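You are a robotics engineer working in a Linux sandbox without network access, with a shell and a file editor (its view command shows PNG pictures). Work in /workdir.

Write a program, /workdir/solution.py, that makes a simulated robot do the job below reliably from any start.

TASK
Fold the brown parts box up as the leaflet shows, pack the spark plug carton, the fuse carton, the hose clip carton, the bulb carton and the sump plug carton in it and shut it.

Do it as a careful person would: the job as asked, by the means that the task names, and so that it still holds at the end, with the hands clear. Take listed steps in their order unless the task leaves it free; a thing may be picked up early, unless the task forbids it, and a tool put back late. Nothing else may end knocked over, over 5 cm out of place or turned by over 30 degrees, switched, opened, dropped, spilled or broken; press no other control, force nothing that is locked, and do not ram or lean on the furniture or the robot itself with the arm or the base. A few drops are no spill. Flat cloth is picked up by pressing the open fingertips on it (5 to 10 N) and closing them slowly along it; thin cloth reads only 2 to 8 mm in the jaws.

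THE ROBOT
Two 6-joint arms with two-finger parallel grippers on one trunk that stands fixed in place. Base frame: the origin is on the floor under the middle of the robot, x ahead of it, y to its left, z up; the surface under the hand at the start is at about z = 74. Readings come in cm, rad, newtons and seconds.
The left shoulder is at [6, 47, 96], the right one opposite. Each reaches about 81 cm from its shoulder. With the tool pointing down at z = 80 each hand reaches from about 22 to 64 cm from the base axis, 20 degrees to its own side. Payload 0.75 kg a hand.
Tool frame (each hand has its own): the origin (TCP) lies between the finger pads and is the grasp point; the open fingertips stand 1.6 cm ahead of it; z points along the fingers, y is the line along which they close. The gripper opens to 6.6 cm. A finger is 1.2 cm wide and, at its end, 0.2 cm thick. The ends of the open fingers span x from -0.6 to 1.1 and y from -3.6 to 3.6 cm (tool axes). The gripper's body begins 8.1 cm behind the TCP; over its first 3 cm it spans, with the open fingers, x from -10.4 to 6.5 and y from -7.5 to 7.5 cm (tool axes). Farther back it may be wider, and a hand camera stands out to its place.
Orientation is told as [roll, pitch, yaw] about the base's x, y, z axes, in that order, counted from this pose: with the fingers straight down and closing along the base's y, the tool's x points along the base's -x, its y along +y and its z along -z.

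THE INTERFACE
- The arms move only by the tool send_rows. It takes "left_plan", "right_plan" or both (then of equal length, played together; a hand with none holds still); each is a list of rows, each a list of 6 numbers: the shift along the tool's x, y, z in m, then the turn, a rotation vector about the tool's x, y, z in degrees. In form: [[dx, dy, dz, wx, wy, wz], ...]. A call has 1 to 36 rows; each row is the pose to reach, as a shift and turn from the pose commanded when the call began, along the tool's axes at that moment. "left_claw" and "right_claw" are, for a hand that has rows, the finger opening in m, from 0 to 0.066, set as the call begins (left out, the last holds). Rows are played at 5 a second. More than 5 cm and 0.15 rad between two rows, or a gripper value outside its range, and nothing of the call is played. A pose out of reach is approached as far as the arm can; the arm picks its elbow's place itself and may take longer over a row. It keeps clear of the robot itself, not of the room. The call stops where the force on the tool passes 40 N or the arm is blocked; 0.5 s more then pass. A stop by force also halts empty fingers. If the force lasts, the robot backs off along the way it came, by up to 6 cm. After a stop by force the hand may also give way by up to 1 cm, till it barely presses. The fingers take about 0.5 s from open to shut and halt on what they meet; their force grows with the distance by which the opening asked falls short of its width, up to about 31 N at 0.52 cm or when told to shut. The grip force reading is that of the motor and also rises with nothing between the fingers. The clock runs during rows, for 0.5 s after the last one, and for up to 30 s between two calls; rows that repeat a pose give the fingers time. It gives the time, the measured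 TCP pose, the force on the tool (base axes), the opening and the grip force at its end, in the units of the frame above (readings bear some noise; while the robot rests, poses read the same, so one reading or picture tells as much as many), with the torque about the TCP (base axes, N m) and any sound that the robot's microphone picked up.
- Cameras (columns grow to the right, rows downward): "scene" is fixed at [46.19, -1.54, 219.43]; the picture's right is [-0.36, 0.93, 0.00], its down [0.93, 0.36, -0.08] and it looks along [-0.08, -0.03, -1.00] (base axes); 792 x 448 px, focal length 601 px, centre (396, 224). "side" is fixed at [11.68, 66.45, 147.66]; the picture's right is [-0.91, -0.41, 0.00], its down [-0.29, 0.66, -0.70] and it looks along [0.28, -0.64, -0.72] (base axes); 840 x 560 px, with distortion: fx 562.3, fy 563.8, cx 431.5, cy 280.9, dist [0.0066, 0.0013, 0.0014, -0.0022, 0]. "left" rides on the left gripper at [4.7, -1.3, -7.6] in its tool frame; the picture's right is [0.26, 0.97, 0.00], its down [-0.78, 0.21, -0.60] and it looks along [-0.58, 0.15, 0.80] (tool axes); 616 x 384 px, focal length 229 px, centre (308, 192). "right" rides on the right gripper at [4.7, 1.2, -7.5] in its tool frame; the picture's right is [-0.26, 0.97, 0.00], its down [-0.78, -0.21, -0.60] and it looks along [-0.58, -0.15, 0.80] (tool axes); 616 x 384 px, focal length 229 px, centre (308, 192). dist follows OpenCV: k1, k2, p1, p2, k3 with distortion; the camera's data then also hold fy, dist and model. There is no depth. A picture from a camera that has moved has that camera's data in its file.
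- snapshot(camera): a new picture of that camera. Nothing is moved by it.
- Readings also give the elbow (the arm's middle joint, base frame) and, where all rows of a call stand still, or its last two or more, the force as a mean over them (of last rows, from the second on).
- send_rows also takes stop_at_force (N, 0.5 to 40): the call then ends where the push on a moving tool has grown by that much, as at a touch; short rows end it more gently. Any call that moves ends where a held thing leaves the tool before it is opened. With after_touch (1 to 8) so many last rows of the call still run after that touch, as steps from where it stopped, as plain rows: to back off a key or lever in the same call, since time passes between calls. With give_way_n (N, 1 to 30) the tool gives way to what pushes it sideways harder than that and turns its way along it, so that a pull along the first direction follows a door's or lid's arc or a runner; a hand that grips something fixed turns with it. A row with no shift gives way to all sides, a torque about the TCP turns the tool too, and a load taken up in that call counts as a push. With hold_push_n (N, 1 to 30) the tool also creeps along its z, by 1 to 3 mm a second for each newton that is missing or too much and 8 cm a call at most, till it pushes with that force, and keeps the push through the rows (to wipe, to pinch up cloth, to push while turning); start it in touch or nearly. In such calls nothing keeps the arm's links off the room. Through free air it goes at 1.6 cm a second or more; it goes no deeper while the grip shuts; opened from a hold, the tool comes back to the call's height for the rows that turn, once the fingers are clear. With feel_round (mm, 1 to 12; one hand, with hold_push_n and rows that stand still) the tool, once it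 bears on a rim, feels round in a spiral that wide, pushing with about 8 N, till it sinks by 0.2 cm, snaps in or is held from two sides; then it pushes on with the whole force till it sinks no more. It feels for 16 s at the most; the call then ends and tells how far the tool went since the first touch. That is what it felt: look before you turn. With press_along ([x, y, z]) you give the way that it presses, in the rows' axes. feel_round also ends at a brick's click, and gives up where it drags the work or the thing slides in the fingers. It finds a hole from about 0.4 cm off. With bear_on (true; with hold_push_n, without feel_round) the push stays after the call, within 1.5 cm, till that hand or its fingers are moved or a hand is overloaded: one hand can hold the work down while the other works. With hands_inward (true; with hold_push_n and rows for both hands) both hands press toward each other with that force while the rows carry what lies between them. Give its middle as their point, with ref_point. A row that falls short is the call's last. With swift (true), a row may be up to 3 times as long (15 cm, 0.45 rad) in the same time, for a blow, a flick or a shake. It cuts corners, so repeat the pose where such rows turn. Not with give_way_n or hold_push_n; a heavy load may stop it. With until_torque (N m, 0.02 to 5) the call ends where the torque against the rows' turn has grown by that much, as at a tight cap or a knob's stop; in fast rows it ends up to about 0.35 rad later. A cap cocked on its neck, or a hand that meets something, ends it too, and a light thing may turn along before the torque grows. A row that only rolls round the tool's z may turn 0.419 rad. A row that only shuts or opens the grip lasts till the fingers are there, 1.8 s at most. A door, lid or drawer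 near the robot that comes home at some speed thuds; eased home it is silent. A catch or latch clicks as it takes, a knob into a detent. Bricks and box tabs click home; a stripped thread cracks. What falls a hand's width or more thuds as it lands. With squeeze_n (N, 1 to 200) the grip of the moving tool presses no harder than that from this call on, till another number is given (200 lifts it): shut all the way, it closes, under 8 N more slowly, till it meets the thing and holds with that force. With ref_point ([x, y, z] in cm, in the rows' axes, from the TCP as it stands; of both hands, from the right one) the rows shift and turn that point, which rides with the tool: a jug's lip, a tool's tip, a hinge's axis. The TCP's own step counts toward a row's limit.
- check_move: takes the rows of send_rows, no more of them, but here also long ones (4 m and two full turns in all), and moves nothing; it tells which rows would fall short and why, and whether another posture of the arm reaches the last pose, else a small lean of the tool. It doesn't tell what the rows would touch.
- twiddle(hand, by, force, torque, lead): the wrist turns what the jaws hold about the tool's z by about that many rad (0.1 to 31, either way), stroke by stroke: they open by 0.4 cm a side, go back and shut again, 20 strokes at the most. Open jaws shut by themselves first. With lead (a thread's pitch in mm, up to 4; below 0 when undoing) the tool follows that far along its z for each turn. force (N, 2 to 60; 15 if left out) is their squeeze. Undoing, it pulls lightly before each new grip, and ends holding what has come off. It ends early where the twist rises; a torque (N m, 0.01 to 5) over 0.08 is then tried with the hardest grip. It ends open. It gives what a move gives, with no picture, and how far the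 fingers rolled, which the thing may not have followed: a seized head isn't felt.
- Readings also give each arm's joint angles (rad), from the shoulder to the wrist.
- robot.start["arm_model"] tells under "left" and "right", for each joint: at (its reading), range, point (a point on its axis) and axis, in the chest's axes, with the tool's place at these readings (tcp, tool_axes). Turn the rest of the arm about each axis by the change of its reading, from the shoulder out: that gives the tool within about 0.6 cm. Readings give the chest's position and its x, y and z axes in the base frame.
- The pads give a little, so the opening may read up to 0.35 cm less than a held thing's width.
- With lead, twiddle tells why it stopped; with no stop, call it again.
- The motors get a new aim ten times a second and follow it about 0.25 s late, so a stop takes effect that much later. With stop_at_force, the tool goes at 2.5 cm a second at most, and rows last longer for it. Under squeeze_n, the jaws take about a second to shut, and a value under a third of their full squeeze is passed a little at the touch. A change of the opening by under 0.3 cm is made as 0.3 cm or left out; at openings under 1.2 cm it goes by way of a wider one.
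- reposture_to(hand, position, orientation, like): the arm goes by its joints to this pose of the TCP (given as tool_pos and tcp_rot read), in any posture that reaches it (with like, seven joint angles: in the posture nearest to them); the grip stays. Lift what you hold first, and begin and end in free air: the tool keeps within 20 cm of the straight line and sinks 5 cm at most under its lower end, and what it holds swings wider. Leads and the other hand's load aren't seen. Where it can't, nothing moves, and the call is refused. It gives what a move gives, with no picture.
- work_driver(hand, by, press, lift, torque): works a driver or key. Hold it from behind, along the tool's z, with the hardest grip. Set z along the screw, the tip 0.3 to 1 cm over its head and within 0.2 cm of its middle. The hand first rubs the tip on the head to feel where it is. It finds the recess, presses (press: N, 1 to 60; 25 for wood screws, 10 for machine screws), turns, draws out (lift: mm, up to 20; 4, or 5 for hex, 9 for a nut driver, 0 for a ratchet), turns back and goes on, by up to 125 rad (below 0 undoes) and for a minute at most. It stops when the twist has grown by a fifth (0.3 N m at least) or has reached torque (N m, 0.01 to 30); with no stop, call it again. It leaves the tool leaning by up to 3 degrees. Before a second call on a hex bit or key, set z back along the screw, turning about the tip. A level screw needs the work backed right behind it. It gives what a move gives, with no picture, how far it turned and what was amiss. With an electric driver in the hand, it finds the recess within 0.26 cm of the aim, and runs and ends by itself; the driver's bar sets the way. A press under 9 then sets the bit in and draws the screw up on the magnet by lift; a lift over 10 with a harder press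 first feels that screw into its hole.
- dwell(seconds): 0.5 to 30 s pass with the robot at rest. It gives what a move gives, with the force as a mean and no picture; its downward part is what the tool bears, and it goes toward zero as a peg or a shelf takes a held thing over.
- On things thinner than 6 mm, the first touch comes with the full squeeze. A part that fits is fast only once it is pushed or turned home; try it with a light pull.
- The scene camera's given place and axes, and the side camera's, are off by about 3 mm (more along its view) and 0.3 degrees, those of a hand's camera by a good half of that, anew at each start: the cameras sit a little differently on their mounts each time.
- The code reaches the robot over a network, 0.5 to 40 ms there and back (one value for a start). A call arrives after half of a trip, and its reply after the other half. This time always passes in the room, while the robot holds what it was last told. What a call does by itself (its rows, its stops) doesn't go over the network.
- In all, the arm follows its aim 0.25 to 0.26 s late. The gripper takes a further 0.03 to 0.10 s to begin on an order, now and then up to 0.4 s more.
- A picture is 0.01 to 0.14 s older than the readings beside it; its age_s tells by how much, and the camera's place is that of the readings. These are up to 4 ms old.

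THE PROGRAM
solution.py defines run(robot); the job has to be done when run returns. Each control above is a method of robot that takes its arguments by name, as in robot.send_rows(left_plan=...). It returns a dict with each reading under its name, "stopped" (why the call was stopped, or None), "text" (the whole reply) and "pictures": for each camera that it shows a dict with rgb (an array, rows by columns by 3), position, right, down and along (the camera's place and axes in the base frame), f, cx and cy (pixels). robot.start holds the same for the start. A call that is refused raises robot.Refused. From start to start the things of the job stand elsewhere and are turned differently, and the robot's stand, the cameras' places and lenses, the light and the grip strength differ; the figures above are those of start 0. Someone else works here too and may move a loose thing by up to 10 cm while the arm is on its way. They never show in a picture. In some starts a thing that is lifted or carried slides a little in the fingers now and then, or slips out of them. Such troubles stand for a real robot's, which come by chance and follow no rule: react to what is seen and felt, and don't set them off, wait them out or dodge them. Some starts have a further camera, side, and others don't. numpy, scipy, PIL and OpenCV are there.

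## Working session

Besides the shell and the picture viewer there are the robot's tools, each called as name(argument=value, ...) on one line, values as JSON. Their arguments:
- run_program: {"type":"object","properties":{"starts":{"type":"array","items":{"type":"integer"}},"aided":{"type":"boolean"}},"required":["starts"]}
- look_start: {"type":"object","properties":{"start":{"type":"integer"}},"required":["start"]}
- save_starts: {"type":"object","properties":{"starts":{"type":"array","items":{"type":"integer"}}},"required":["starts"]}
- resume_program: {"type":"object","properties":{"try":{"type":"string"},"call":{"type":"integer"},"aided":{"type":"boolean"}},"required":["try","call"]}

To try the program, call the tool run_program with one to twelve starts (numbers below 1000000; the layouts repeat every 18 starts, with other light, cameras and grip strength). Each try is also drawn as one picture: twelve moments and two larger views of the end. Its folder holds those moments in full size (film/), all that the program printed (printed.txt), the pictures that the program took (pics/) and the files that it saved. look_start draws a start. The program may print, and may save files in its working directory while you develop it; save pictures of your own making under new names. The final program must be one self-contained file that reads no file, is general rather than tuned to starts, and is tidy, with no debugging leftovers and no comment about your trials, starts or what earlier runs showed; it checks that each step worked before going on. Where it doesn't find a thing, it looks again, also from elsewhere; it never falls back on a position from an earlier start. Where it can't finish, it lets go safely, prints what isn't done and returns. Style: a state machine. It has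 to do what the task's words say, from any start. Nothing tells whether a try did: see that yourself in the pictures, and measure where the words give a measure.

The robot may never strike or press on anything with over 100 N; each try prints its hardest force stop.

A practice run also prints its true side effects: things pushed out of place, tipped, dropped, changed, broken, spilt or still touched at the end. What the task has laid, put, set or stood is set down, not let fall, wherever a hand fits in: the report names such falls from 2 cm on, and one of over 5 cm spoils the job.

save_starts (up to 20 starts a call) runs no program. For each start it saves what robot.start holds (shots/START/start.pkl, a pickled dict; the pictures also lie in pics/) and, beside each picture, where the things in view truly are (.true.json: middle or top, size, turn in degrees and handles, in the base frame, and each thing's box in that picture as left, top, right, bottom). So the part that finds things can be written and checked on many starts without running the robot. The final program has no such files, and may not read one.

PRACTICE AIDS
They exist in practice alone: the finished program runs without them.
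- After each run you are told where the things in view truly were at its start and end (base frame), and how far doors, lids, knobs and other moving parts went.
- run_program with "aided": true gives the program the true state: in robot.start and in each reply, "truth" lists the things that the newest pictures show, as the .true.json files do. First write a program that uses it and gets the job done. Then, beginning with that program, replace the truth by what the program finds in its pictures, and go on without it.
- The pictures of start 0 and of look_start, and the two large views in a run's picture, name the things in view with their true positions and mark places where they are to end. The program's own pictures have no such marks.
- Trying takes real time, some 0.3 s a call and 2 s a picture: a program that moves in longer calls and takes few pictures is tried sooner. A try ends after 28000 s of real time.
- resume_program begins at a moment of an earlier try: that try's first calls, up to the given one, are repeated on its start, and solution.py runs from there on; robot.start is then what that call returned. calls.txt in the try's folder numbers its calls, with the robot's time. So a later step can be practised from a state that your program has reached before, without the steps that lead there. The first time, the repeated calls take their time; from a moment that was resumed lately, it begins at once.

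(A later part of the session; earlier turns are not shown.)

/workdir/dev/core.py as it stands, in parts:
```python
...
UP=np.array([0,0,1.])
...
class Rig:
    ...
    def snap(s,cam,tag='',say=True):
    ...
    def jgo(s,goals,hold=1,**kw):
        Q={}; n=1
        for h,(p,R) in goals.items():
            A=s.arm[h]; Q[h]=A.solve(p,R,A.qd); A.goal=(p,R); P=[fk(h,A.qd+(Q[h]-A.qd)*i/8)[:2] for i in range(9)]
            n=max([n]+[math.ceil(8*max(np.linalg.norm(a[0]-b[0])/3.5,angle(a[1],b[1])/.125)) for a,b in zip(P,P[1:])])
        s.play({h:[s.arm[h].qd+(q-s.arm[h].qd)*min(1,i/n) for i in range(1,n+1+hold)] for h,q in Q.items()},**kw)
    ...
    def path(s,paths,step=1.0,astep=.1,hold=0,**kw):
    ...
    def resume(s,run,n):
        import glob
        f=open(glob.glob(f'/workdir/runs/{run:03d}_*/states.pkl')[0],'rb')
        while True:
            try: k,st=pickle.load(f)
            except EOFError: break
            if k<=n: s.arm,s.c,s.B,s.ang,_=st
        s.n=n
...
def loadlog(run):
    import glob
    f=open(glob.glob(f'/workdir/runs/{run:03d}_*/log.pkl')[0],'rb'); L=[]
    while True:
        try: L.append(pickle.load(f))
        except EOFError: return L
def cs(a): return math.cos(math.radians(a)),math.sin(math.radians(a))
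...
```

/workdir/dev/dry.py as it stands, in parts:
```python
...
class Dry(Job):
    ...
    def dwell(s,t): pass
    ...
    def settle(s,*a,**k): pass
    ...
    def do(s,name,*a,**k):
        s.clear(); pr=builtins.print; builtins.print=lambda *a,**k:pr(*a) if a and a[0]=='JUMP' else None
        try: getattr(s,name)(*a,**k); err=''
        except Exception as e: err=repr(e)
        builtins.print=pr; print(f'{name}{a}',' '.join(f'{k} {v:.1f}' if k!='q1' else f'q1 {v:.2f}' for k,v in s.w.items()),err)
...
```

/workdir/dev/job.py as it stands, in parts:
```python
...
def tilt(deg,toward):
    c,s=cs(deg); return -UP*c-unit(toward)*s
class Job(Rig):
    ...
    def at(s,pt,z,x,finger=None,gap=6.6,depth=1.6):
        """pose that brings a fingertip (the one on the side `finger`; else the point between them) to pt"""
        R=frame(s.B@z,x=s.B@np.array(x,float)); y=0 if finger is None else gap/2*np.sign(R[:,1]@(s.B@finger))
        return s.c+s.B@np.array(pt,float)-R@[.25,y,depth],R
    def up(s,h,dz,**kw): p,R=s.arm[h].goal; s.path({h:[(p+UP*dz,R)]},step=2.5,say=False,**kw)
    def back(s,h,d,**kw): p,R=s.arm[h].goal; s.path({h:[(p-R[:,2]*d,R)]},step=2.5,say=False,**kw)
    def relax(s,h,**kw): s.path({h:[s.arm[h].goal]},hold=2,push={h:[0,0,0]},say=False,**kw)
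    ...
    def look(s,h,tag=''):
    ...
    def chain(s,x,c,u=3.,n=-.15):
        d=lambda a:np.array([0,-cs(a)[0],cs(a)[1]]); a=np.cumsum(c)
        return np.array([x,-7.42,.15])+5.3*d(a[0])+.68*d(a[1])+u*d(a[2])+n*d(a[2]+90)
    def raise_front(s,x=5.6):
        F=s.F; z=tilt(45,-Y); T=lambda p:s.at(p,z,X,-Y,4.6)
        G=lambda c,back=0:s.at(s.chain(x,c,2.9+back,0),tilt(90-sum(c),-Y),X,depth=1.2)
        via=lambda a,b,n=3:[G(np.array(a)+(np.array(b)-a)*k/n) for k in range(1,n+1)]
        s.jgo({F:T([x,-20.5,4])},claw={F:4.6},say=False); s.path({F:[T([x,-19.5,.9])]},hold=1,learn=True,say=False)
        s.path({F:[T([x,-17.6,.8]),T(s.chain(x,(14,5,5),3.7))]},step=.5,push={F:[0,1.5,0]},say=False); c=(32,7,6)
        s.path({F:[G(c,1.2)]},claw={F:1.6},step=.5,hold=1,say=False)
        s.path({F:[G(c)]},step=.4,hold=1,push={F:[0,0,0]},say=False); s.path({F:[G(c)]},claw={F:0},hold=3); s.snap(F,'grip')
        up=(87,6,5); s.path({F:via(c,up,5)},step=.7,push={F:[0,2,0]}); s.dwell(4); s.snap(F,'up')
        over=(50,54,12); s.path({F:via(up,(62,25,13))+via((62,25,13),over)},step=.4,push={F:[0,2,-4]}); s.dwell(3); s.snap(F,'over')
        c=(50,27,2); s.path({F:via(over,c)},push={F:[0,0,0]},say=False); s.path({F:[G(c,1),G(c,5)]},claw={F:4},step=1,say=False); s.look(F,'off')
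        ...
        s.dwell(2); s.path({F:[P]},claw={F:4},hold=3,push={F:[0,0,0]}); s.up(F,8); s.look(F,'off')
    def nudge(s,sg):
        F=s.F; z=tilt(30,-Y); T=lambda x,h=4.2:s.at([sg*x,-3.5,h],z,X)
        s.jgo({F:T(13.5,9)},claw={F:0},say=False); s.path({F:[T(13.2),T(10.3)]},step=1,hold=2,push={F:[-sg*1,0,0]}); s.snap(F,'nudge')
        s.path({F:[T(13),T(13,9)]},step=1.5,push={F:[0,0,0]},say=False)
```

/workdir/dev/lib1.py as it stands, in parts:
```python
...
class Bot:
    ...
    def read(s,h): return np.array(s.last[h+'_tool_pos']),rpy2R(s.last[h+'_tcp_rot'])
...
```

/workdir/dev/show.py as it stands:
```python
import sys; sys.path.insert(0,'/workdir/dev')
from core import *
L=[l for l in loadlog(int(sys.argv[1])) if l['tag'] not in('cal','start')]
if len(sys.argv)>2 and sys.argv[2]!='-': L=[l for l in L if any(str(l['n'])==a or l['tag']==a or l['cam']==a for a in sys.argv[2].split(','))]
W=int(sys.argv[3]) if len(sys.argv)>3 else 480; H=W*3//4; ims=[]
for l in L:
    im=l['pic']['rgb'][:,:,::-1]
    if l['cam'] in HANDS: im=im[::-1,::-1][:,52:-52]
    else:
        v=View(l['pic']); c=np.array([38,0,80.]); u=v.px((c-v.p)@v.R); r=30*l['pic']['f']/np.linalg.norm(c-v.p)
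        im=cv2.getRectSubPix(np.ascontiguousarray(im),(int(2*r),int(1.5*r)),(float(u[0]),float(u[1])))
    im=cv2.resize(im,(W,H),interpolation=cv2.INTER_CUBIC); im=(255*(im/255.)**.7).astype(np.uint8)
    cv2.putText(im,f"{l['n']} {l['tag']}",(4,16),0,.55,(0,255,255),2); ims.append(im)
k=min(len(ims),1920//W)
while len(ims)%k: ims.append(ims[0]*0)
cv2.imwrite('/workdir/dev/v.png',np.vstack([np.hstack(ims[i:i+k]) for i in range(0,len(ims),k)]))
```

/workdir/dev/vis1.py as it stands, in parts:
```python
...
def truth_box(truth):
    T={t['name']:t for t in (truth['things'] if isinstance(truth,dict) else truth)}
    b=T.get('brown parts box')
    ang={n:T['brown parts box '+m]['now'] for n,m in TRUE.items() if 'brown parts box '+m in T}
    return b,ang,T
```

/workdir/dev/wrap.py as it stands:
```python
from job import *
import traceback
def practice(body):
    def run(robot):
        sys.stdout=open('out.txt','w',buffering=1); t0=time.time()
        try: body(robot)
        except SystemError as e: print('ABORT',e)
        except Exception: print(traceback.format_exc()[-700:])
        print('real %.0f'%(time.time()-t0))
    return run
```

resume_program(try="027_start2", call=95, aided=true)

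```text
start 2: the program ran to its end; ended at 373 s after 128 calls; force stops 0; side effects: none; picture: runs/028_start2/film.png
truly, at the start (base frame, cm): brown parts box middle [41.0, 2.0, 74.1], turned 172.0 degrees; spark plug carton middle [27.0, 41.8, 75.1], turned 19.0 degrees; brown parts box inside top [40.9, 1.8, 74.3], turned 172.0 degrees; fuse carton middle [42.8, 44.6, 75.0], turned 35.0 degrees; hose clip carton middle [54.2, 31.7, 75.2], turned 151.0 degrees; bulb carton middle [44.2, -41.0, 75.1], turned -85.0 degrees; sump plug carton middle [33.6, -35.9, 75.1], turned 161.0 degrees; brown parts box back wall middle [39.5, -8.0, 74.1], turned to -0.0 degrees (shut 90.0, open 0.0); brown parts box right back ear middle [26.9, -6.1, 74.1], turned to 0.0 degrees (shut 90.0, open 0.0); brown parts box right side middle [28.3, 3.8, 74.1], turned to 0.0 degrees (shut 90.0, open 0.0); brown parts box lid middle [38.2, -17.5, 74.1], turned to -0.0 degrees (shut 90.0, open 0.0); brown parts box right lid wing middle [26.5, -16.1, 74.1], turned to 0.0 degrees (shut 90.0, open 0.0); brown parts box inner wall middle [43.3, 17.8, 74.1], turned to -0.0 degrees (shut 90.0, open 0.0); brown parts box right front ear middle [29.7, 13.7, 74.1], turned to -0.0 degrees (shut 90.0, open 0.0); brown parts box wall top middle [42.9, 14.9, 74.1], turned to -0.0 degrees (shut 90.0, open 0.0); brown parts box left back ear middle [52.2, -9.8, 74.1], turned to 0.0 degrees (shut 90.0, open 0.0)
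truly, at the end (base frame, cm): brown parts box middle [39.9, 4.5, 74.2], turned 178.0 degrees; spark plug carton middle [27.0, 41.8, 75.1], turned 19.0 degrees; brown parts box inside top [39.9, 4.4, 74.3], turned 178.0 degrees; fuse carton middle [42.8, 44.6, 75.0], turned 35.0 degrees; hose clip carton middle [54.2, 31.7, 75.2], turned 151.0 degrees; bulb carton middle [44.2, -41.0, 75.1], turned -85.0 degrees; sump plug carton middle [33.6, -35.9, 75.1], turned 161.0 degrees; brown parts box back wall middle [39.5, -5.5, 74.1], turned to -0.0 degrees (shut 90.0, open 0.0); brown parts box inner wall middle [40.2, 12.9, 80.5], turned to 36.6 degrees (shut 90.0, open 0.0); brown parts box right front ear middle [32.9, 11.9, 76.8], turned to 89.3 degrees (shut 90.0, open 0.0); brown parts box left side middle [50.0, 4.2, 76.8], turned to 90.0 degrees (shut 90.0, open 0.0); brown parts box wall top middle [40.2, 15.1, 78.6], turned to 55.2 degrees (shut 90.0, open 0.0); brown parts box front wall middle [40.2, 13.6, 76.2], turned to 51.4 degrees (shut 90.0, open 0.0); brown parts box right side middle [29.7, 4.9, 76.8], turned to 90.0 degrees (shut 90.0, open 0.0); brown parts box left back ear middle [51.1, -5.5, 76.8], turned to -28.7 degrees (shut 90.0, open 0.0); brown parts box left front ear middle [47.3, 11.4, 76.8], turned to 89.2 degrees (shut 90.0, open 0.0)
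truly, parts that move: brown parts box back wall turns from 90 (shut) to 0 (open) degrees: -0 at the start, -2 to 0.1 on the way, -0 at the end; brown parts box right back ear turns from 90 (shut) to 0 (open) degrees: 0 at the start, -49.3 to 0.2 on the way, -24.3 at the end; brown parts box right side turns from 90 (shut) to 0 (open) degrees: 0 at the start, 0 to 152.2 on the way, 90 at the end; brown parts box lid turns from 90 (shut) to 0 (open) degrees: -0 at the start, -0.1 to 2 on the way, 0.6 at the end; brown parts box right lid wing turns from 90 (shut) to 0 (open) degrees: 0 at the start, 0 to 0.2 on the way, 0.2 at the end; brown parts box inner wall turns from 90 (shut) to 0 (open) degrees: -0 at the start, -0.3 to 65.8 on the way, 36.6 at the end; brown parts box right front ear turns from 90 (shut) to 0 (open) degrees: -0 at the start, -49.2 to 151.3 on the way, 89.3 at the end; brown parts box wall top turns from 90 (shut) to 0 (open) degrees: -0 at the start, -0.6 to 96.2 on the way, 55.2 at the end
```

```bash
cd /workdir; cat runs/028_start2/out.txt
```

```text
[110] ear 40.1 3.8 178 0 side+=90 fear-=24 bear+=-24
(112) l -13.9 -9.0 2.4 off -0.03 0.05 0.05 F 4 -2 2 g4.6
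(115) l -14.0 -7.8 1.2 off -0.12 0.06 0.09 F 3 -3 4 g0.2
[122] raised 40.0 3.8 179 0 side-=106 fear-=-21
(126) l -6.7 -2.1 4.3 off 0.30 0.43 -0.09 F -6 2 -4 g6.6
[130] creased  side-=156 fear-=-61 bear-=-61
[133] sprung  side-=91 fear-=-29 bear-=-29
[135] off  
(141) r -0.0 15.1 0.3 off -0.05 0.08 -0.21 F 2 -0 25 g0.0
(144) l -11.0 -11.9 3.0 off 0.19 -0.17 -0.33 F 2 -3 1 g0.2
(145) l -7.8 -2.8 3.1 off 0.06 0.15 -0.16 F 1 -3 -1 g0.2
[147] creased 40.0 3.9 179 0 back=-2 lid=2 fear-=150
[151] off  lid=0 fear-=88
(154) l 11.1 -11.8 3.2 off -0.02 -0.10 -0.09 F -0 -1 3 g0.2
(155) l 7.8 -2.6 3.5 off -0.13 0.41 0.15 F -1 3 -0 g0.2
[157] creased  fear+=151
[161] off  fear+=88
(172) r -0.3 2.5 0.4 off -0.35 0.02 -0.19 F -1 -4 19 g0.0
[183] pried 40.0 3.8 179 0 front=6 back=0
(189) l 5.5 -14.4 5.0 off -0.06 -0.23 -0.13 F 3 -4 2 g0.2
[190] grip  front=28 top=8 inner=8
(191) l 5.4 -7.4 8.9 off -0.21 -0.05 0.29 F -1 -4 3 g0.2
[193] up  front=85 inner=6 fear+=89
(194) l 5.4 -9.6 7.4 off -0.18 -0.01 0.24 F -2 -5 7 g0.2
[196] over  front=51 top=17 inner=47
[199] off  front=46 top=6 inner=24
    fit 114 225 0.51 39.90 3.87 74.26 178.8
(201) l 5.8 -7.3 5.2 off 0.17 -0.05 0.02 F 2 -4 4 g6.0
[202] up  front=90 top=12 inner=34 fear-=90
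(203) l 5.7 -6.8 4.7 off 0.07 -0.12 0.19 F 2 -6 4 g5.3
[204] curl  top=26 inner=48 fear+=91
(205) l 5.6 -6.4 4.3 off 0.02 0.06 0.34 F 1 -2 5 g4.6
[206] curl  top=48 inner=51
   !! ['stopped in row 4 (left hand): the held thing left the tool; the commanded pose is now the measured one']
(208) l 5.7 -6.1 3.3 off 0.14 0.32 -0.01 F 0 0 5 g3.6
[209] curl  top=79
   !! ['stopped in row 4 (left hand): the held thing left the tool; the commanded pose is now the measured one']
(211) l 5.8 -6.3 2.9 off 0.19 0.33 0.06 F 0 -0 6 g2.6
[212] curl  front=88 top=95
(213) l 5.8 -6.4 2.9 off 0.21 0.43 0.32 F 2 -3 11 g1.8
[214] curl 40.0 3.7 179 0 inner=64
(215) l 5.8 -6.3 3.0 off 0.21 0.60 0.50 F 2 -3 12 g1.8
[216] curl  
(217) l 5.8 -6.3 3.0 off 0.21 0.77 0.50 F 2 -3 7 g1.8
[218] shut  
(220) l 5.8 -6.4 2.7 off 0.22 0.73 0.26 F -0 2 3 g4.0
[222] off 39.9 4.5 178 0 front=51 top=55 inner=37 fear+=89
    fit 178 276 0.52 39.74 4.52 74.14 178.0
[223]   
real 321
```

```bash
cd /workdir; python dev/show.py 28 202,206,209,212,214,216,218,222 480
```

```text
(no output)
```

View /workdir/dev/v.png

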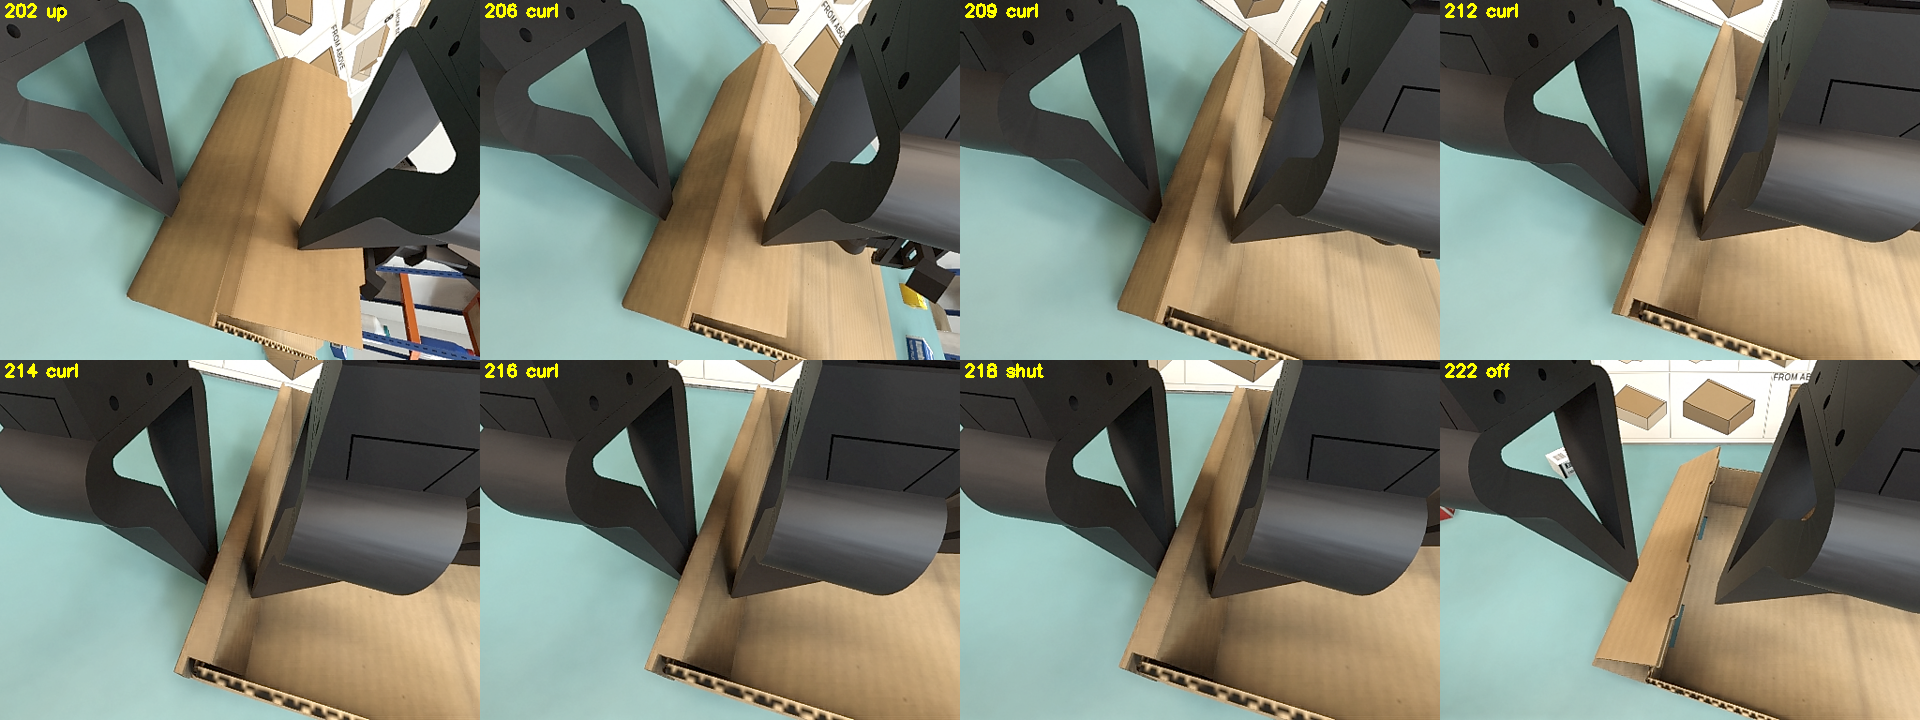

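```bash
cd /workdir; cat > solution.py <<'E'
import sys; sys.path.insert(0,'/workdir/dev')
from wrap import *
@practice
def run(robot):
    g=Job(robot); g.resume(28,213); F,K=g.F,g.K
    T=lambda lam,y=-6.8,z=2.9:g.at([5.6,y,z],tilt(lam,-Y),X)
    g.path({F:[T(0)]},claw={F:0},hold=3,push={F:[0,0,0]}); g.snap(F,'shut')
    for lam in (8,16,24): g.path({F:[T(lam,-6.9,3.1)]},astep=.05,hold=2); g.snap(F,'rock')
    for lam in (10,0,-10): g.path({F:[T(lam,-7.05,3.)]},astep=.05,hold=2); g.snap(F,'back')
    g.path({F:[T(0,-7.05,3.)]},claw={F:4},hold=3); g.up(F,8); g.look(F,'off')
E
```

```text
(no output)
```

resume_program(try="028_start2", call=213, aided=true)

```text
start 2: the program ran to its end; ended at 380 s after 17 calls; force stops 0; side effects: none; picture: runs/029_start2/film.png
truly, at the start (base frame, cm): brown parts box middle [41.0, 2.0, 74.1], turned 172.0 degrees; spark plug carton middle [27.0, 41.8, 75.1], turned 19.0 degrees; brown parts box inside top [40.9, 1.8, 74.3], turned 172.0 degrees; fuse carton middle [42.8, 44.6, 75.0], turned 35.0 degrees; hose clip carton middle [54.2, 31.7, 75.2], turned 151.0 degrees; bulb carton middle [44.2, -41.0, 75.1], turned -85.0 degrees; sump plug carton middle [33.6, -35.9, 75.1], turned 161.0 degrees; brown parts box back wall middle [39.5, -8.0, 74.1], turned to -0.0 degrees (shut 90.0, open 0.0); brown parts box right back ear middle [26.9, -6.1, 74.1], turned to 0.0 degrees (shut 90.0, open 0.0); brown parts box right side middle [28.3, 3.8, 74.1], turned to 0.0 degrees (shut 90.0, open 0.0); brown parts box lid middle [38.2, -17.5, 74.1], turned to -0.0 degrees (shut 90.0, open 0.0); brown parts box right lid wing middle [26.5, -16.1, 74.1], turned to 0.0 degrees (shut 90.0, open 0.0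); brown parts box inner wall middle [43.3, 17.8, 74.1], turned to -0.0 degrees (shut 90.0, open 0.0); brown parts box right front ear middle [29.7, 13.7, 74.1], turned to -0.0 degrees (shut 90.0, open 0.0); brown parts box wall top middle [42.9, 14.9, 74.1], turned to -0.0 degrees (shut 90.0, open 0.0); brown parts box left back ear middle [52.2, -9.8, 74.1], turned to 0.0 degrees (shut 90.0, open 0.0)
truly, at the end (base frame, cm): brown parts box middle [40.1, 5.0, 74.2], turned 178.0 degrees; spark plug carton middle [27.0, 41.8, 75.1], turned 19.0 degrees; brown parts box inside top [40.1, 4.9, 74.3], turned 178.0 degrees; fuse carton middle [42.8, 44.6, 75.0], turned 35.0 degrees; hose clip carton middle [54.2, 31.7, 75.2], turned 151.0 degrees; bulb carton middle [44.2, -41.0, 75.1], turned -85.0 degrees; sump plug carton middle [33.6, -35.9, 75.1], turned 161.0 degrees; brown parts box back wall middle [39.7, -5.0, 74.2], turned to -0.0 degrees (shut 90.0, open 0.0); brown parts box inner wall middle [40.4, 13.4, 80.4], turned to 40.8 degrees (shut 90.0, open 0.0); brown parts box right front ear middle [33.2, 12.4, 76.8], turned to 89.2 degrees (shut 90.0, open 0.0); brown parts box left side middle [50.2, 4.6, 76.8], turned to 90.0 degrees (shut 90.0, open 0.0); brown parts box wall top middle [40.5, 15.6, 78.6], turned to 54.4 degrees (shut 90.0, open 0.0); brown parts box left back ear middle [51.3, -5.1, 76.8], turned to -28.7 degrees (shut 90.0, open 0.0); brown parts box right side middle [29.9, 5.4, 76.8], turned to 90.0 degrees (shut 90.0, open 0.0); brown parts box front wall middle [40.5, 14.1, 76.2], turned to 51.7 degrees (shut 90.0, open 0.0); brown parts box left front ear middle [47.6, 11.9, 76.8], turned to 89.2 degrees (shut 90.0, open 0.0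)
truly, parts that move: brown parts box back wall turns from 90 (shut) to 0 (open) degrees: -0 at the start, -2 to 0.3 on the way, -0 at the end; brown parts box right back ear turns from 90 (shut) to 0 (open) degrees: 0 at the start, -24.4 to 0 on the way, -24.3 at the end; brown parts box right side turns from 90 (shut) to 0 (open) degrees: 0 at the start, 0 to 90 on the way, 90 at the end; brown parts box lid turns from 90 (shut) to 0 (open) degrees: -0 at the start, -0.1 to 2 on the way, 0.6 at the end; brown parts box right lid wing turns from 90 (shut) to 0 (open) degrees: 0 at the start, 0 to 0.2 on the way, 0.2 at the end; brown parts box inner wall turns from 90 (shut) to 0 (open) degrees: -0 at the start, -0.3 to 74.7 on the way, 40.8 at the end; brown parts box right front ear turns from 90 (shut) to 0 (open) degrees: -0 at the start, -22.4 to 151.3 on the way, 89.2 at the end; brown parts box wall top turns from 90 (shut) to 0 (open) degrees: -0 at the start, -0.6 to 96.2 on the way, 54.4 at the end
```

```bash
cd /workdir; cat runs/029_start2/out.txt
```

```text
(214) l 5.8 -6.4 3.1 off 0.16 0.42 0.22 F 1 -0 4 g1.7
[215] shut 40.0 3.7 179 0 front=89 top=96 inner=64 side+=90 side-=90 fear+=90 fear-=90 bear-=-29
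(216) l 5.7 -6.8 3.2 off 0.11 0.10 0.06 F -2 2 1 g1.7
[217] rock 40.0 4.0 179 0 inner=66
(218) l 5.7 -6.9 3.3 off 0.11 0.05 0.20 F -0 2 -0 g1.6
[219] rock  top=93 inner=69
(220) l 5.7 -6.9 3.4 off 0.08 -0.03 0.31 F -1 -1 4 g1.7
[221] rock  
(222) l 5.6 -6.8 3.5 off 0.01 0.25 0.50 F 3 -3 9 g1.5
[223] back 40.1 3.9 179 0 
(224) l 5.6 -6.7 3.6 off -0.00 0.31 0.56 F 2 -3 7 g1.6
[225] back  
(226) l 5.5 -6.7 3.6 off -0.07 0.39 0.58 F 1 -1 6 g1.7
[227] back  front=90 top=87 inner=75
(228) l 5.6 -7.0 3.2 off 0.03 0.09 0.15 F -2 2 -1 g4.0
[230] off 40.1 5.0 178 0 front=52 top=54 inner=41
    fit 175 266 0.52 40.03 5.03 74.25 177.8
real 29
```

```bash
cd /workdir/dev; python - <<'E'
s=open('job.py').read()
a=s.index("    def raise_front("); b=s.index("    def nudge(")
s=s[:a]+'''    def G(s,c,back=0,x=5.6): return s.at(s.chain(x,c,2.9+back,0),tilt(90-sum(c),-Y),X,depth=1.2)
    def via(s,a,b,n=3): return [s.G(np.array(a)+(np.array(b)-a)*k/n) for k in range(1,n+1)]
    def raise_front(s,x=5.6):
        F=s.F; z=tilt(45,-Y); T=lambda p:s.at(p,z,X,-Y,4.6); G=s.G
        s.jgo({F:T([x,-20.5,4])},claw={F:4.6},say=False); s.path({F:[T([x,-19.5,.9])]},hold=1,learn=True,say=False)
        s.path({F:[T([x,-17.6,.8]),T(s.chain(x,(14,5,5),3.7))]},step=.5,push={F:[0,1.5,0]},say=False); c=(32,7,6)
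        s.path({F:[G(c,1.2)]},claw={F:1.6},step=.5,hold=1,say=False)
        s.path({F:[G(c)]},step=.4,hold=1,push={F:[0,0,0]},say=False); s.path({F:[G(c)]},claw={F:0},hold=3,say=False)
        s.path({F:s.via(c,(87,6,5),5)},step=.7,push={F:[0,2,0]}); s.dwell(4); s.snap(F,'up')
    def crease_inner(s,over=(27,10,83)):
        F=s.F; via=s.via; G=s.G
        s.path({F:via((87,6,5),(55,8,35))+via((55,8,35),over)},step=.4,push={F:[0,0,-2]}); s.dwell(5); s.snap(F,'over')
        c=(42,6,47); s.path({F:via(over,c)},push={F:[0,0,0]},say=False); s.path({F:[G(c,1),G(c,5)]},claw={F:4},step=1,say=False); s.look(F,'off')
    def W(s,c,out=0,dz=0,u=3.,x=5.6,first=(86,14,56),low=2.7):
        e=c if c[0]>=first[0] else first; co,sn=cs(e[0]); slack=.15
        d=s.chain(x,e,u)-[x,-7.42-low*co-slack*sn,.15+low*sn]; gap=np.linalg.norm(d); lam=max(0,math.degrees(math.atan2(d[2],d[1])))
        return s.at(s.chain(x,c,u)-Y*out+UP*dz,tilt(min(lam,60),-Y),X,Y,gap),gap
    def roll_front(s):
        F=s.F; T=s.W
        c=(42,6,47); P,gap=T(c,3); s.path({F:[T(c,7,6)[0],T(c,6,1)[0],P]},claw={F:gap},step=2,hold=1,say=False)
        s.path({F:[T(c)[0] for c in (c,(58,8,49),(72,11,52),(86,14,56))]},step=.7,push={F:[0,1.5,-2]}); s.snap(F,'up')
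        for c in ((88,15,70),(88,16,85),(88,18,100),(88,22,115),(88,35,120),(88,48,120),(89,60,119)):
            P,gap=T(c); s.path({F:[P]},claw={F:gap},step=.5,astep=.06,hold=1,push={F:[0,0,-3 if c[2]<110 else 0]}); s.snap(F,'curl')
            if s.arm[F].F[2]>22: raise SystemError('jam')
        s.path({F:[P]},claw={F:0},hold=5,push={F:[0,0,0]}); s.snap(F,'shut')
'''+s[b:]
open('job.py','w').write(s)
E
cat > t.py <<'E'
from dry import *
g=Dry(state=(28,193)); g.do('crease_inner'); g.do('roll_front')
for c in ((86,14,56),(88,15,70),(88,16,85),(88,18,100),(88,22,115),(88,35,120),(88,48,120),(89,60,119)):
    P,gap=g.W(c); print(c,'%.2f'%gap,'%.0f'%np.degrees(np.arccos(-P[1][2,2])),g.chain(0,c,5.47,0))
E
python t.py
```

```text
crease_inner() apart 2.3 low 9.0 plat 10.2 leaf 35.4 q1 0.78 roll 1.0 q4 1.0 wall 3.4 
roll_front() apart 2.3 low 3.0 plat 10.2 leaf 39.7 q1 0.62 roll 1.2 q4 0.5 wall 6.0 
(86, 14, 56) 5.39 59 [ 0.   -2.67  8.33]
(88, 15, 70) 4.93 50 [ 0.   -2.02  6.78]
(88, 16, 85) 4.35 42 [ 0.   -2.04  5.25]
(88, 18, 100) 3.65 35 [ 0.  -2.5  3.7]
(88, 22, 115) 2.80 26 [ 0.   -3.5   2.22]
(88, 35, 120) 2.01 16 [ 0.   -4.75  1.14]
(88, 48, 120) 1.43 8 [ 0.   -5.79  0.61]
(89, 60, 119) 0.94 0 [ 0.   -6.74  0.33]
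```

```bash
cd /workdir; cat > solution.py <<'E'
import sys; sys.path.insert(0,'/workdir/dev')
from wrap import *
@practice
def run(robot):
    g=Job(robot); g.resume(28,193); F,K=g.F,g.K
    g.crease_inner(); g.roll_front()
    T=lambda lam,y=-7.05,z=2.8:g.at([5.6,y,z],tilt(lam,-Y),X)
    for lam in (-6,-12,-18): g.path({F:[T(lam)]},astep=.05,hold=2); g.snap(F,'back')
    g.path({F:[T(0)]},claw={F:3},hold=3); g.look(F,'off')
E
```

```text
(no output)
```

resume_program(try="028_start2", call=193, aided=true)

```text
start 2: the program ran to its end; ended at 379 s after 34 calls; force stops 0; side effects: kit box front is still touched; kit box inner is still touched; picture: runs/030_start2/film.png
truly, at the start (base frame, cm): brown parts box middle [41.0, 2.0, 74.1], turned 172.0 degrees; spark plug carton middle [27.0, 41.8, 75.1], turned 19.0 degrees; brown parts box inside top [40.9, 1.8, 74.3], turned 172.0 degrees; fuse carton middle [42.8, 44.6, 75.0], turned 35.0 degrees; hose clip carton middle [54.2, 31.7, 75.2], turned 151.0 degrees; bulb carton middle [44.2, -41.0, 75.1], turned -85.0 degrees; sump plug carton middle [33.6, -35.9, 75.1], turned 161.0 degrees; brown parts box back wall middle [39.5, -8.0, 74.1], turned to -0.0 degrees (shut 90.0, open 0.0); brown parts box right back ear middle [26.9, -6.1, 74.1], turned to 0.0 degrees (shut 90.0, open 0.0); brown parts box right side middle [28.3, 3.8, 74.1], turned to 0.0 degrees (shut 90.0, open 0.0); brown parts box lid middle [38.2, -17.5, 74.1], turned to -0.0 degrees (shut 90.0, open 0.0); brown parts box right lid wing middle [26.5, -16.1, 74.1], turned to 0.0 degrees (shut 90.0, open 0.0); brown parts box inner wall middle [43.3, 17.8, 74.1], turned to -0.0 degrees (shut 90.0, open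 0.0); brown parts box right front ear middle [29.7, 13.7, 74.1], turned to -0.0 degrees (shut 90.0, open 0.0); brown parts box wall top middle [42.9, 14.9, 74.1], turned to -0.0 degrees (shut 90.0, open 0.0); brown parts box left back ear middle [52.2, -9.8, 74.1], turned to 0.0 degrees (shut 90.0, open 0.0)
truly, at the end (base frame, cm): brown parts box middle [39.9, 4.6, 74.1], turned 179.0 degrees; spark plug carton middle [27.0, 41.8, 75.1], turned 19.0 degrees; brown parts box inside top [39.9, 4.5, 74.3], turned 179.0 degrees; fuse carton middle [42.8, 44.6, 75.0], turned 35.0 degrees; hose clip carton middle [54.2, 31.7, 75.2], turned 151.0 degrees; bulb carton middle [44.2, -41.0, 75.1], turned -85.0 degrees; sump plug carton middle [33.6, -35.9, 75.1], turned 161.0 degrees; brown parts box right front ear middle [32.9, 11.9, 76.8], turned to 89.5 degrees (shut 90.0, open 0.0); brown parts box inner wall middle [40.0, 10.4, 77.8], turned to 106.1 degrees (shut 90.0, open 0.0); brown parts box front wall middle [40.1, 12.2, 76.8], turned to 87.1 degrees (shut 90.0, open 0.0); brown parts box wall top middle [40.1, 12.1, 79.7], turned to 41.8 degrees (shut 90.0, open 0.0); brown parts box back wall middle [39.6, -5.4, 74.1], turned to 0.0 degrees (shut 90.0, open 0.0); brown parts box right side middle [29.7, 4.9, 76.8], turned to 90.2 degrees (shut 90.0, open 0.0); brown parts box left side middle [50.0, 4.4, 76.8], turned to 90.6 degrees (shut 90.0, open 0.0); brown parts box left back ear middle [51.2, -5.3, 76.8], turned to -28.7 degrees (shut 90.0, open 0.0); brown parts box left front ear middle [47.3, 11.5, 76.8], turned to 89.5 degrees (shut 90.0, open 0.0)
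truly, parts that move: brown parts box back wall turns from 90 (shut) to 0 (open) degrees: -0 at the start, -2 to 1 on the way, 0 at the end; brown parts box right back ear turns from 90 (shut) to 0 (open) degrees: 0 at the start, -24.4 to 0 on the way, -24.3 at the end; brown parts box right side turns from 90 (shut) to 0 (open) degrees: 0 at the start, 0 to 90.3 on the way, 90.2 at the end; brown parts box lid turns from 90 (shut) to 0 (open) degrees: -0 at the start, -0.1 to 2 on the way, 0.6 at the end; brown parts box right lid wing turns from 90 (shut) to 0 (open) degrees: 0 at the start, 0 to 0.2 on the way, 0.2 at the end; brown parts box inner wall turns from 90 (shut) to 0 (open) degrees: -0 at the start, -0.3 to 138 on the way, 106.1 at the end; brown parts box right front ear turns from 90 (shut) to 0 (open) degrees: -0 at the start, -22.4 to 151.3 on the way, 89.5 at the end; brown parts box wall top turns from 90 (shut) to 0 (open) degrees: -0 at the start, -0.6 to 59.5 on the way, 41.8 at the end
```

```bash
cd /workdir; cat runs/030_start2/out.txt
```

```text
(194) l 5.4 -11.3 5.3 off -0.16 0.18 0.14 F -1 -0 3 g0.2
[196] over 40.0 3.8 179 0 front=25 top=10 inner=82 side+=89 side-=90 fear+=89 fear-=89 bear-=-29
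[199] off  front=40 top=1 inner=46
    fit 71 180 0.35 39.93 3.80 74.27 179.1
(201) l 5.8 -6.4 5.1 off 0.17 -0.05 -0.10 F 2 -3 3 g5.4
[202] up  front=90 top=6 inner=62
(203) l 5.6 -6.3 4.7 off 0.01 -0.18 0.01 F 2 -1 2 g4.9
[204] curl  top=9 inner=76
(205) l 5.5 -6.1 4.6 off -0.07 -0.07 0.25 F 0 -1 2 g4.3
[206] curl  top=11 inner=86
   !! ['stopped in row 4 (left hand): the held thing left the tool; the commanded pose is now the measured one']
(208) l 5.5 -6.2 3.9 off -0.10 -0.00 -0.01 F 1 -2 6 g3.5
[209] curl  inner=112
(210) l 5.5 -6.4 3.4 off -0.09 0.03 -0.03 F -0 -1 4 g2.7
[211] curl 40.0 3.7 179 0 front=88 inner=130
(212) l 5.5 -6.5 3.4 off -0.06 0.25 0.29 F 3 -2 7 g1.9
[213] curl  front=90 top=14 inner=138
(214) l 5.5 -6.5 3.4 off -0.07 0.44 0.44 F 2 -1 7 g1.6
[215] curl  top=24 inner=134
(216) l 5.6 -6.7 3.2 off -0.05 0.43 0.45 F 1 1 6 g1.2
[217] curl 39.9 3.8 179 0 top=40 inner=128
(218) l 5.5 -6.8 3.2 off -0.10 0.38 0.36 F 1 -2 5 g0.9
[219] shut 40.0 3.7 179 0 top=52 inner=125
(220) l 5.5 -6.8 3.1 off -0.08 0.21 0.29 F 2 -1 4 g0.8
[221] back  top=58 inner=121
(222) l 5.5 -6.9 3.1 off -0.11 0.16 0.33 F 3 -4 5 g1.0
[223] back 40.0 3.7 179 1 
(224) l 5.5 -7.0 3.2 off -0.14 0.08 0.41 F 4 -5 6 g1.3
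[225] back  
(226) l 5.7 -7.0 2.8 off 0.12 0.02 -0.02 F -1 3 -1 g3.0
[227] off 39.9 4.6 179 0 front=87 top=42 inner=106
    fit 88 242 0.37 39.78 4.86 73.81 178.6
real 80
```

```bash
cd /workdir; cat > solution.py <<'E'
import sys; sys.path.insert(0,'/workdir/dev')
from wrap import *
@practice
def run(robot):
    g=Job(robot); g.resume(30,217); F,K=g.F,g.K
    T=lambda lam,y=-6.95,z=3.2:g.at([5.6,y,z],tilt(lam,-Y),X)
    g.path({F:[T(3)]},claw={F:0},hold=6,squeeze_n=15,push={F:[0,0,0]}); g.snap(F,'shut')
    for f,z in ((10,3.1),(18,2.9),(25,2.6),(28,2.2)): g.path({F:[T(0,z=z)]},step=.15,hold=2,push={F:[0,0,-f]}); g.snap(F,'down')
    g.path({F:[T(0,z=2.6)]},claw={F:1.6},hold=3,push={F:[0,0,-3]}); g.snap(F,'loose')
    g.path({F:[T(0,z=2.6)]},claw={F:3},hold=3,squeeze_n=200); g.look(F,'off')
E
```

```text
(no output)
```

resume_program(try="030_start2", call=217, aided=true)

```text
start 2: the program ran to its end; ended at 381 s after 14 calls; force stops 0; side effects: kit box is still touched; kit box front is still touched; kit box inner is still touched; picture: runs/031_start2/film.png
truly, at the start (base frame, cm): brown parts box middle [41.0, 2.0, 74.1], turned 172.0 degrees; spark plug carton middle [27.0, 41.8, 75.1], turned 19.0 degrees; brown parts box inside top [40.9, 1.8, 74.3], turned 172.0 degrees; fuse carton middle [42.8, 44.6, 75.0], turned 35.0 degrees; hose clip carton middle [54.2, 31.7, 75.2], turned 151.0 degrees; bulb carton middle [44.2, -41.0, 75.1], turned -85.0 degrees; sump plug carton middle [33.6, -35.9, 75.1], turned 161.0 degrees; brown parts box back wall middle [39.5, -8.0, 74.1], turned to -0.0 degrees (shut 90.0, open 0.0); brown parts box right back ear middle [26.9, -6.1, 74.1], turned to 0.0 degrees (shut 90.0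, open 0.0); brown parts box right side middle [28.3, 3.8, 74.1], turned to 0.0 degrees (shut 90.0, open 0.0); brown parts box lid middle [38.2, -17.5, 74.1], turned to -0.0 degrees (shut 90.0, open 0.0); brown parts box right lid wing middle [26.5, -16.1, 74.1], turned to 0.0 degrees (shut 90.0, open 0.0); brown parts box inner wall middle [43.3, 17.8, 74.1], turned to -0.0 degrees (shut 90.0, open 0.0); brown parts box right front ear middle [29.7, 13.7, 74.1], turned to -0.0 degrees (shut 90.0, open 0.0); brown parts box wall top middle [42.9, 14.9, 74.1], turned to -0.0 degrees (shut 90.0, open 0.0); brown parts box left back ear middle [52.2, -9.8, 74.1], turned to 0.0 degrees (shut 90.0, open 0.0)
truly, at the end (base frame, cm): brown parts box middle [39.7, 5.3, 74.5], turned 178.0 degrees; spark plug carton middle [27.0, 41.8, 75.1], turned 19.0 degrees; brown parts box inside top [39.6, 5.1, 74.7], turned 178.0 degrees; fuse carton middle [42.8, 44.6, 75.0], turned 35.0 degrees; hose clip carton middle [54.2, 31.7, 75.2], turned 151.0 degrees; bulb carton middle [44.2, -41.0, 75.1], turned -85.0 degrees; sump plug carton middle [33.6, -35.9, 75.1], turned 161.0 degrees; brown parts box right front ear middle [32.7, 12.5, 77.5], turned to 89.5 degrees (shut 90.0, open 0.0); brown parts box back wall middle [39.3, -4.8, 74.2], turned to 2.2 degrees (shut 90.0, open 0.0); brown parts box inner wall middle [39.8, 11.1, 78.3], turned to 112.4 degrees (shut 90.0, open 0.0); brown parts box front wall middle [39.9, 12.6, 77.5], turned to 88.3 degrees (shut 90.0, open 0.0); brown parts box wall top middle [39.9, 12.3, 80.4], turned to 42.4 degrees (shut 90.0, open 0.0); brown parts box right side middle [29.5, 5.5, 77.2], turned to 90.4 degrees (shut 90.0, open 0.0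); brown parts box left side middle [49.8, 4.8, 77.2], turned to 90.7 degrees (shut 90.0, open 0.0); brown parts box left back ear middle [50.8, -4.9, 76.7], turned to -28.7 degrees (shut 90.0, open 0.0); brown parts box left front ear middle [47.1, 12.0, 77.5], turned to 89.5 degrees (shut 90.0, open 0.0)
truly, parts that move: brown parts box back wall turns from 90 (shut) to 0 (open) degrees: -0 at the start, -0.1 to 3.4 on the way, 2.2 at the end; brown parts box right back ear turns from 90 (shut) to 0 (open) degrees: 0 at the start, 0 to 0 on the way, 0 at the end; brown parts box right side turns from 90 (shut) to 0 (open) degrees: 0 at the start, 0 to 90.5 on the way, 90.4 at the end; brown parts box lid turns from 90 (shut) to 0 (open) degrees: -0 at the start, -0 to -0 on the way, -0 at the end; brown parts box right lid wing turns from 90 (shut) to 0 (open) degrees: 0 at the start, 0 to 0 on the way, 0 at the end; brown parts box inner wall turns from 90 (shut) to 0 (open) degrees: -0 at the start, -0 to 138 on the way, 112.4 at the end; brown parts box right front ear turns from 90 (shut) to 0 (open) degrees: -0 at the start, -0 to 90 on the way, 89.5 at the end; brown parts box wall top turns from 90 (shut) to 0 (open) degrees: -0 at the start, -0 to 59.9 on the way, 42.4 at the end
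```

```bash
cd /workdir; cat runs/031_start2/out.txt
```

```text
(218) l 5.6 -6.9 3.2 off 0.04 0.09 0.05 F -2 2 0 g1.2
[219] shut 39.9 3.9 179 0 front=91 top=42 inner=128 side+=90 side-=90 fear+=90 fear-=90 bear-=-29
(220) l 5.7 -7.1 3.2 off 0.08 -0.17 0.09 F 3 -3 16 g1.1
[221] down 39.8 4.1 179 0 top=46 inner=126
(222) l 5.6 -7.2 2.3 off 0.02 -0.22 -0.58 F 1 -2 16 g1.0
[223] down  top=54 inner=123
(224) l 5.7 -7.3 1.6 off 0.10 -0.35 -0.97 F -2 0 17 g0.9
[225] down  top=59 inner=120
(226) l 5.8 -7.3 1.0 off 0.22 -0.39 -1.16 F -4 5 17 g0.9
[227] down  
(228) l 6.3 -7.8 1.4 off 0.74 -0.84 -1.20 F 0 -3 -5 g1.7
[229] loose 39.5 5.0 179 3 top=50 back=3
(230) l 6.2 -7.5 1.8 off 0.56 -0.57 -0.76 F 1 -2 0 g3.0
[231] off 39.7 5.3 178 3 front=88 top=42 inner=112
    fit 86 233 0.53 39.52 5.69 73.88 177.9
real 22
```

```bash
cd /workdir/dev; python -c "
from job import *
for run in (30,31):
  for l in loadlog(run):
    b,a,T=truth_box(l['truth'])
    if a.get('inner',0)>120 and 'top' in a and 'front' in a: c=(a['front'],a['top'],a['inner']); print(run,l['n'],c,Job.chain(None,0,c,5.47,-.15)[1:],Job.chain(None,0,c,5.47,.15)[1:],l['state']['left_finger_gap'],l['state']['left_grip_force'],a.get('fear+'),a.get('fear-'))
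print(T['brown parts box inner wall']);print(b)
"; cd ..;  python dev/show.py 31 221,227,229 640
```

```text
30 211 (88.1, 10.2, 129.7) [-3.73  2.16] [-3.95  1.95] 2.67 2.3 89.5 89.5
30 213 (90.5, 13.9, 138.0) [-4.54  1.33] [-4.8   1.19] 1.89 7.3 89.9 90.0
30 215 (90.5, 24.5, 134.1) [-4.99  1.01] [-5.28  0.9 ] 1.59 10.4 89.9 90.0
30 217 (90.6, 40.3, 128.5) [-5.77  0.61] [-6.06  0.56] 1.2 18.4 90.0 90.1
30 219 (90.6, 52.1, 124.8) [-6.44  0.4 ] [-6.73  0.39] 0.87 33.2 90.0 90.0
30 221 (90.5, 58.3, 121.1) [-6.63  0.33] [-6.93  0.33] 0.84 32.8 90.0 90.0
30 223 (90.5, 59.3, 120.1) [-6.63  0.32] [-6.93  0.32] 1.02 32.9 90.0 90.0
31 219 (90.6, 42.2, 127.6) [-5.84  0.58] [-6.14  0.53] 1.17 15.0 90.0 90.1
31 221 (90.5, 46.0, 126.0) [-6.02  0.51] [-6.32  0.48] 1.11 13.4 90.0 90.1
31 223 (90.6, 53.5, 123.4) [-6.43  0.39] [-6.72  0.38] 0.99 13.7 90.0 90.0
31 225 (90.5, 59.1, 120.4) [-6.64  0.32] [-6.94  0.32] 0.87 13.5 90.0 90.0
31 229 (90.1, 50.0, 120.6) [-5.86  0.51] [-6.15  0.46] 1.68 3.7 89.7 89.7
{'name': 'brown parts box inner wall', 'centre': [39.8, 11.1, 78.3], 'handles': [[39.8, 10.3, 76.6]], 'moves': 'turns', 'axis': [1.0, -0.03, 0.0], 'pivot': [39.9, 12.1, 80.7], 'now': 112.4, 'shut_open': [90.0, 0.0]}
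{'name': 'brown parts box', 'centre': [39.7, 5.3, 74.5], 'size': [20.3, 14.8, 0.3], 'yaw': 178.0, 'tilt': 3, 'foot_top_z': [74.0, 75.0]}
```

View /workdir/dev/v.png

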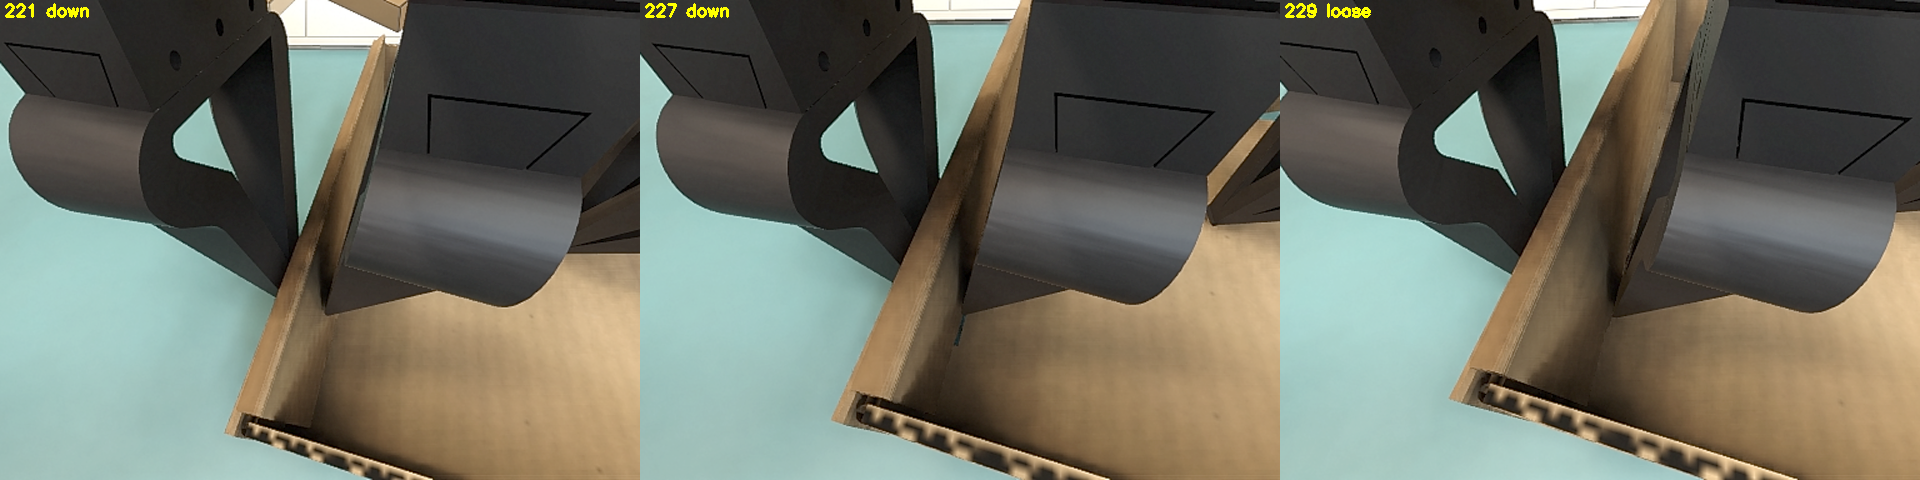

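```bash
cd /workdir/dev; python - <<'E'
s=open('job.py').read()
b=s.index("    def nudge(")
s=s[:b]+'''    def seat(s,lean=27,kx=-3):
        F,K=s.F,s.K; T=lambda a,z:s.at([5.6,-7.1,z],tilt(a,X),X)
        s.path({F:[T(0,2.6),T(lean,1.7)]},claw={F:1.5},hold=1,push={F:[0,0,0]},say=False)
        s.path({F:[T(lean,1.7)]},claw={F:0},hold=6,squeeze_n=14); s.snap(F,'shut')
        s.relax(K); P=lambda y,z:s.at([kx,y,z],tilt(47,Y),X)
        s.path({K:[s.at([0,2.5,4],tilt(30,Y),X),P(0,8),P(-7.7,7)]},step=2,hold=1,learn=True,say=False); s.settle([K],say=False)
        s.path({K:[P(-7.7,5.8)]},step=.3,hold=1,push={K:[0,0,-5]}); s.snap(F,'touch')
        for f in (15,25): s.path({K:[P(-7.7,5.5)]},hold=3,push={K:[0,0,-f]}); s.snap(F,'press')
        s.path({F:[T(lean,1.7)]},claw={F:2.2},hold=3,squeeze_n=200); s.snap(F,'open')
        s.path({K:[P(-7.7,5.4)]},hold=3,push={K:[0,0,-30]}); s.dwell(5); s.snap(F,'press')
        s.relax(K); s.path({K:[P(-7,8),P(2,10)]},step=2,say=False); s.back(F,8); s.look(F,'off')
'''
open('job.py','w').write(s)
E
cat > t.py <<'E'
from dry import *
for a in ((27,-3),(27,-4),(32,-3)):
    g=Dry(state=(30,217)); g.do('seat',*a)
E
python t.py
```

```text
seat(27, -3) apart 1.5 low 4.4 plat 4.6 leaf 45.5 q1 1.06 roll 1.7 q4 0.6 wall 0.3 
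seat(27, -4) apart 1.9 low 4.4 plat 4.6 leaf 46.5 q1 1.09 roll 1.7 q4 0.6 wall 0.3 
seat(32, -3) apart 2.0 low 4.4 plat 3.4 leaf 45.5 q1 1.06 roll 1.9 q4 0.6 wall 0.3 
```

```bash
cd /workdir; cat > solution.py <<'E'
import sys; sys.path.insert(0,'/workdir/dev')
from wrap import *
@practice
def run(robot):
    g=Job(robot); g.resume(30,217); F,K=g.F,g.K
    g.seat(30,-4)
E
```

```text
(no output)
```

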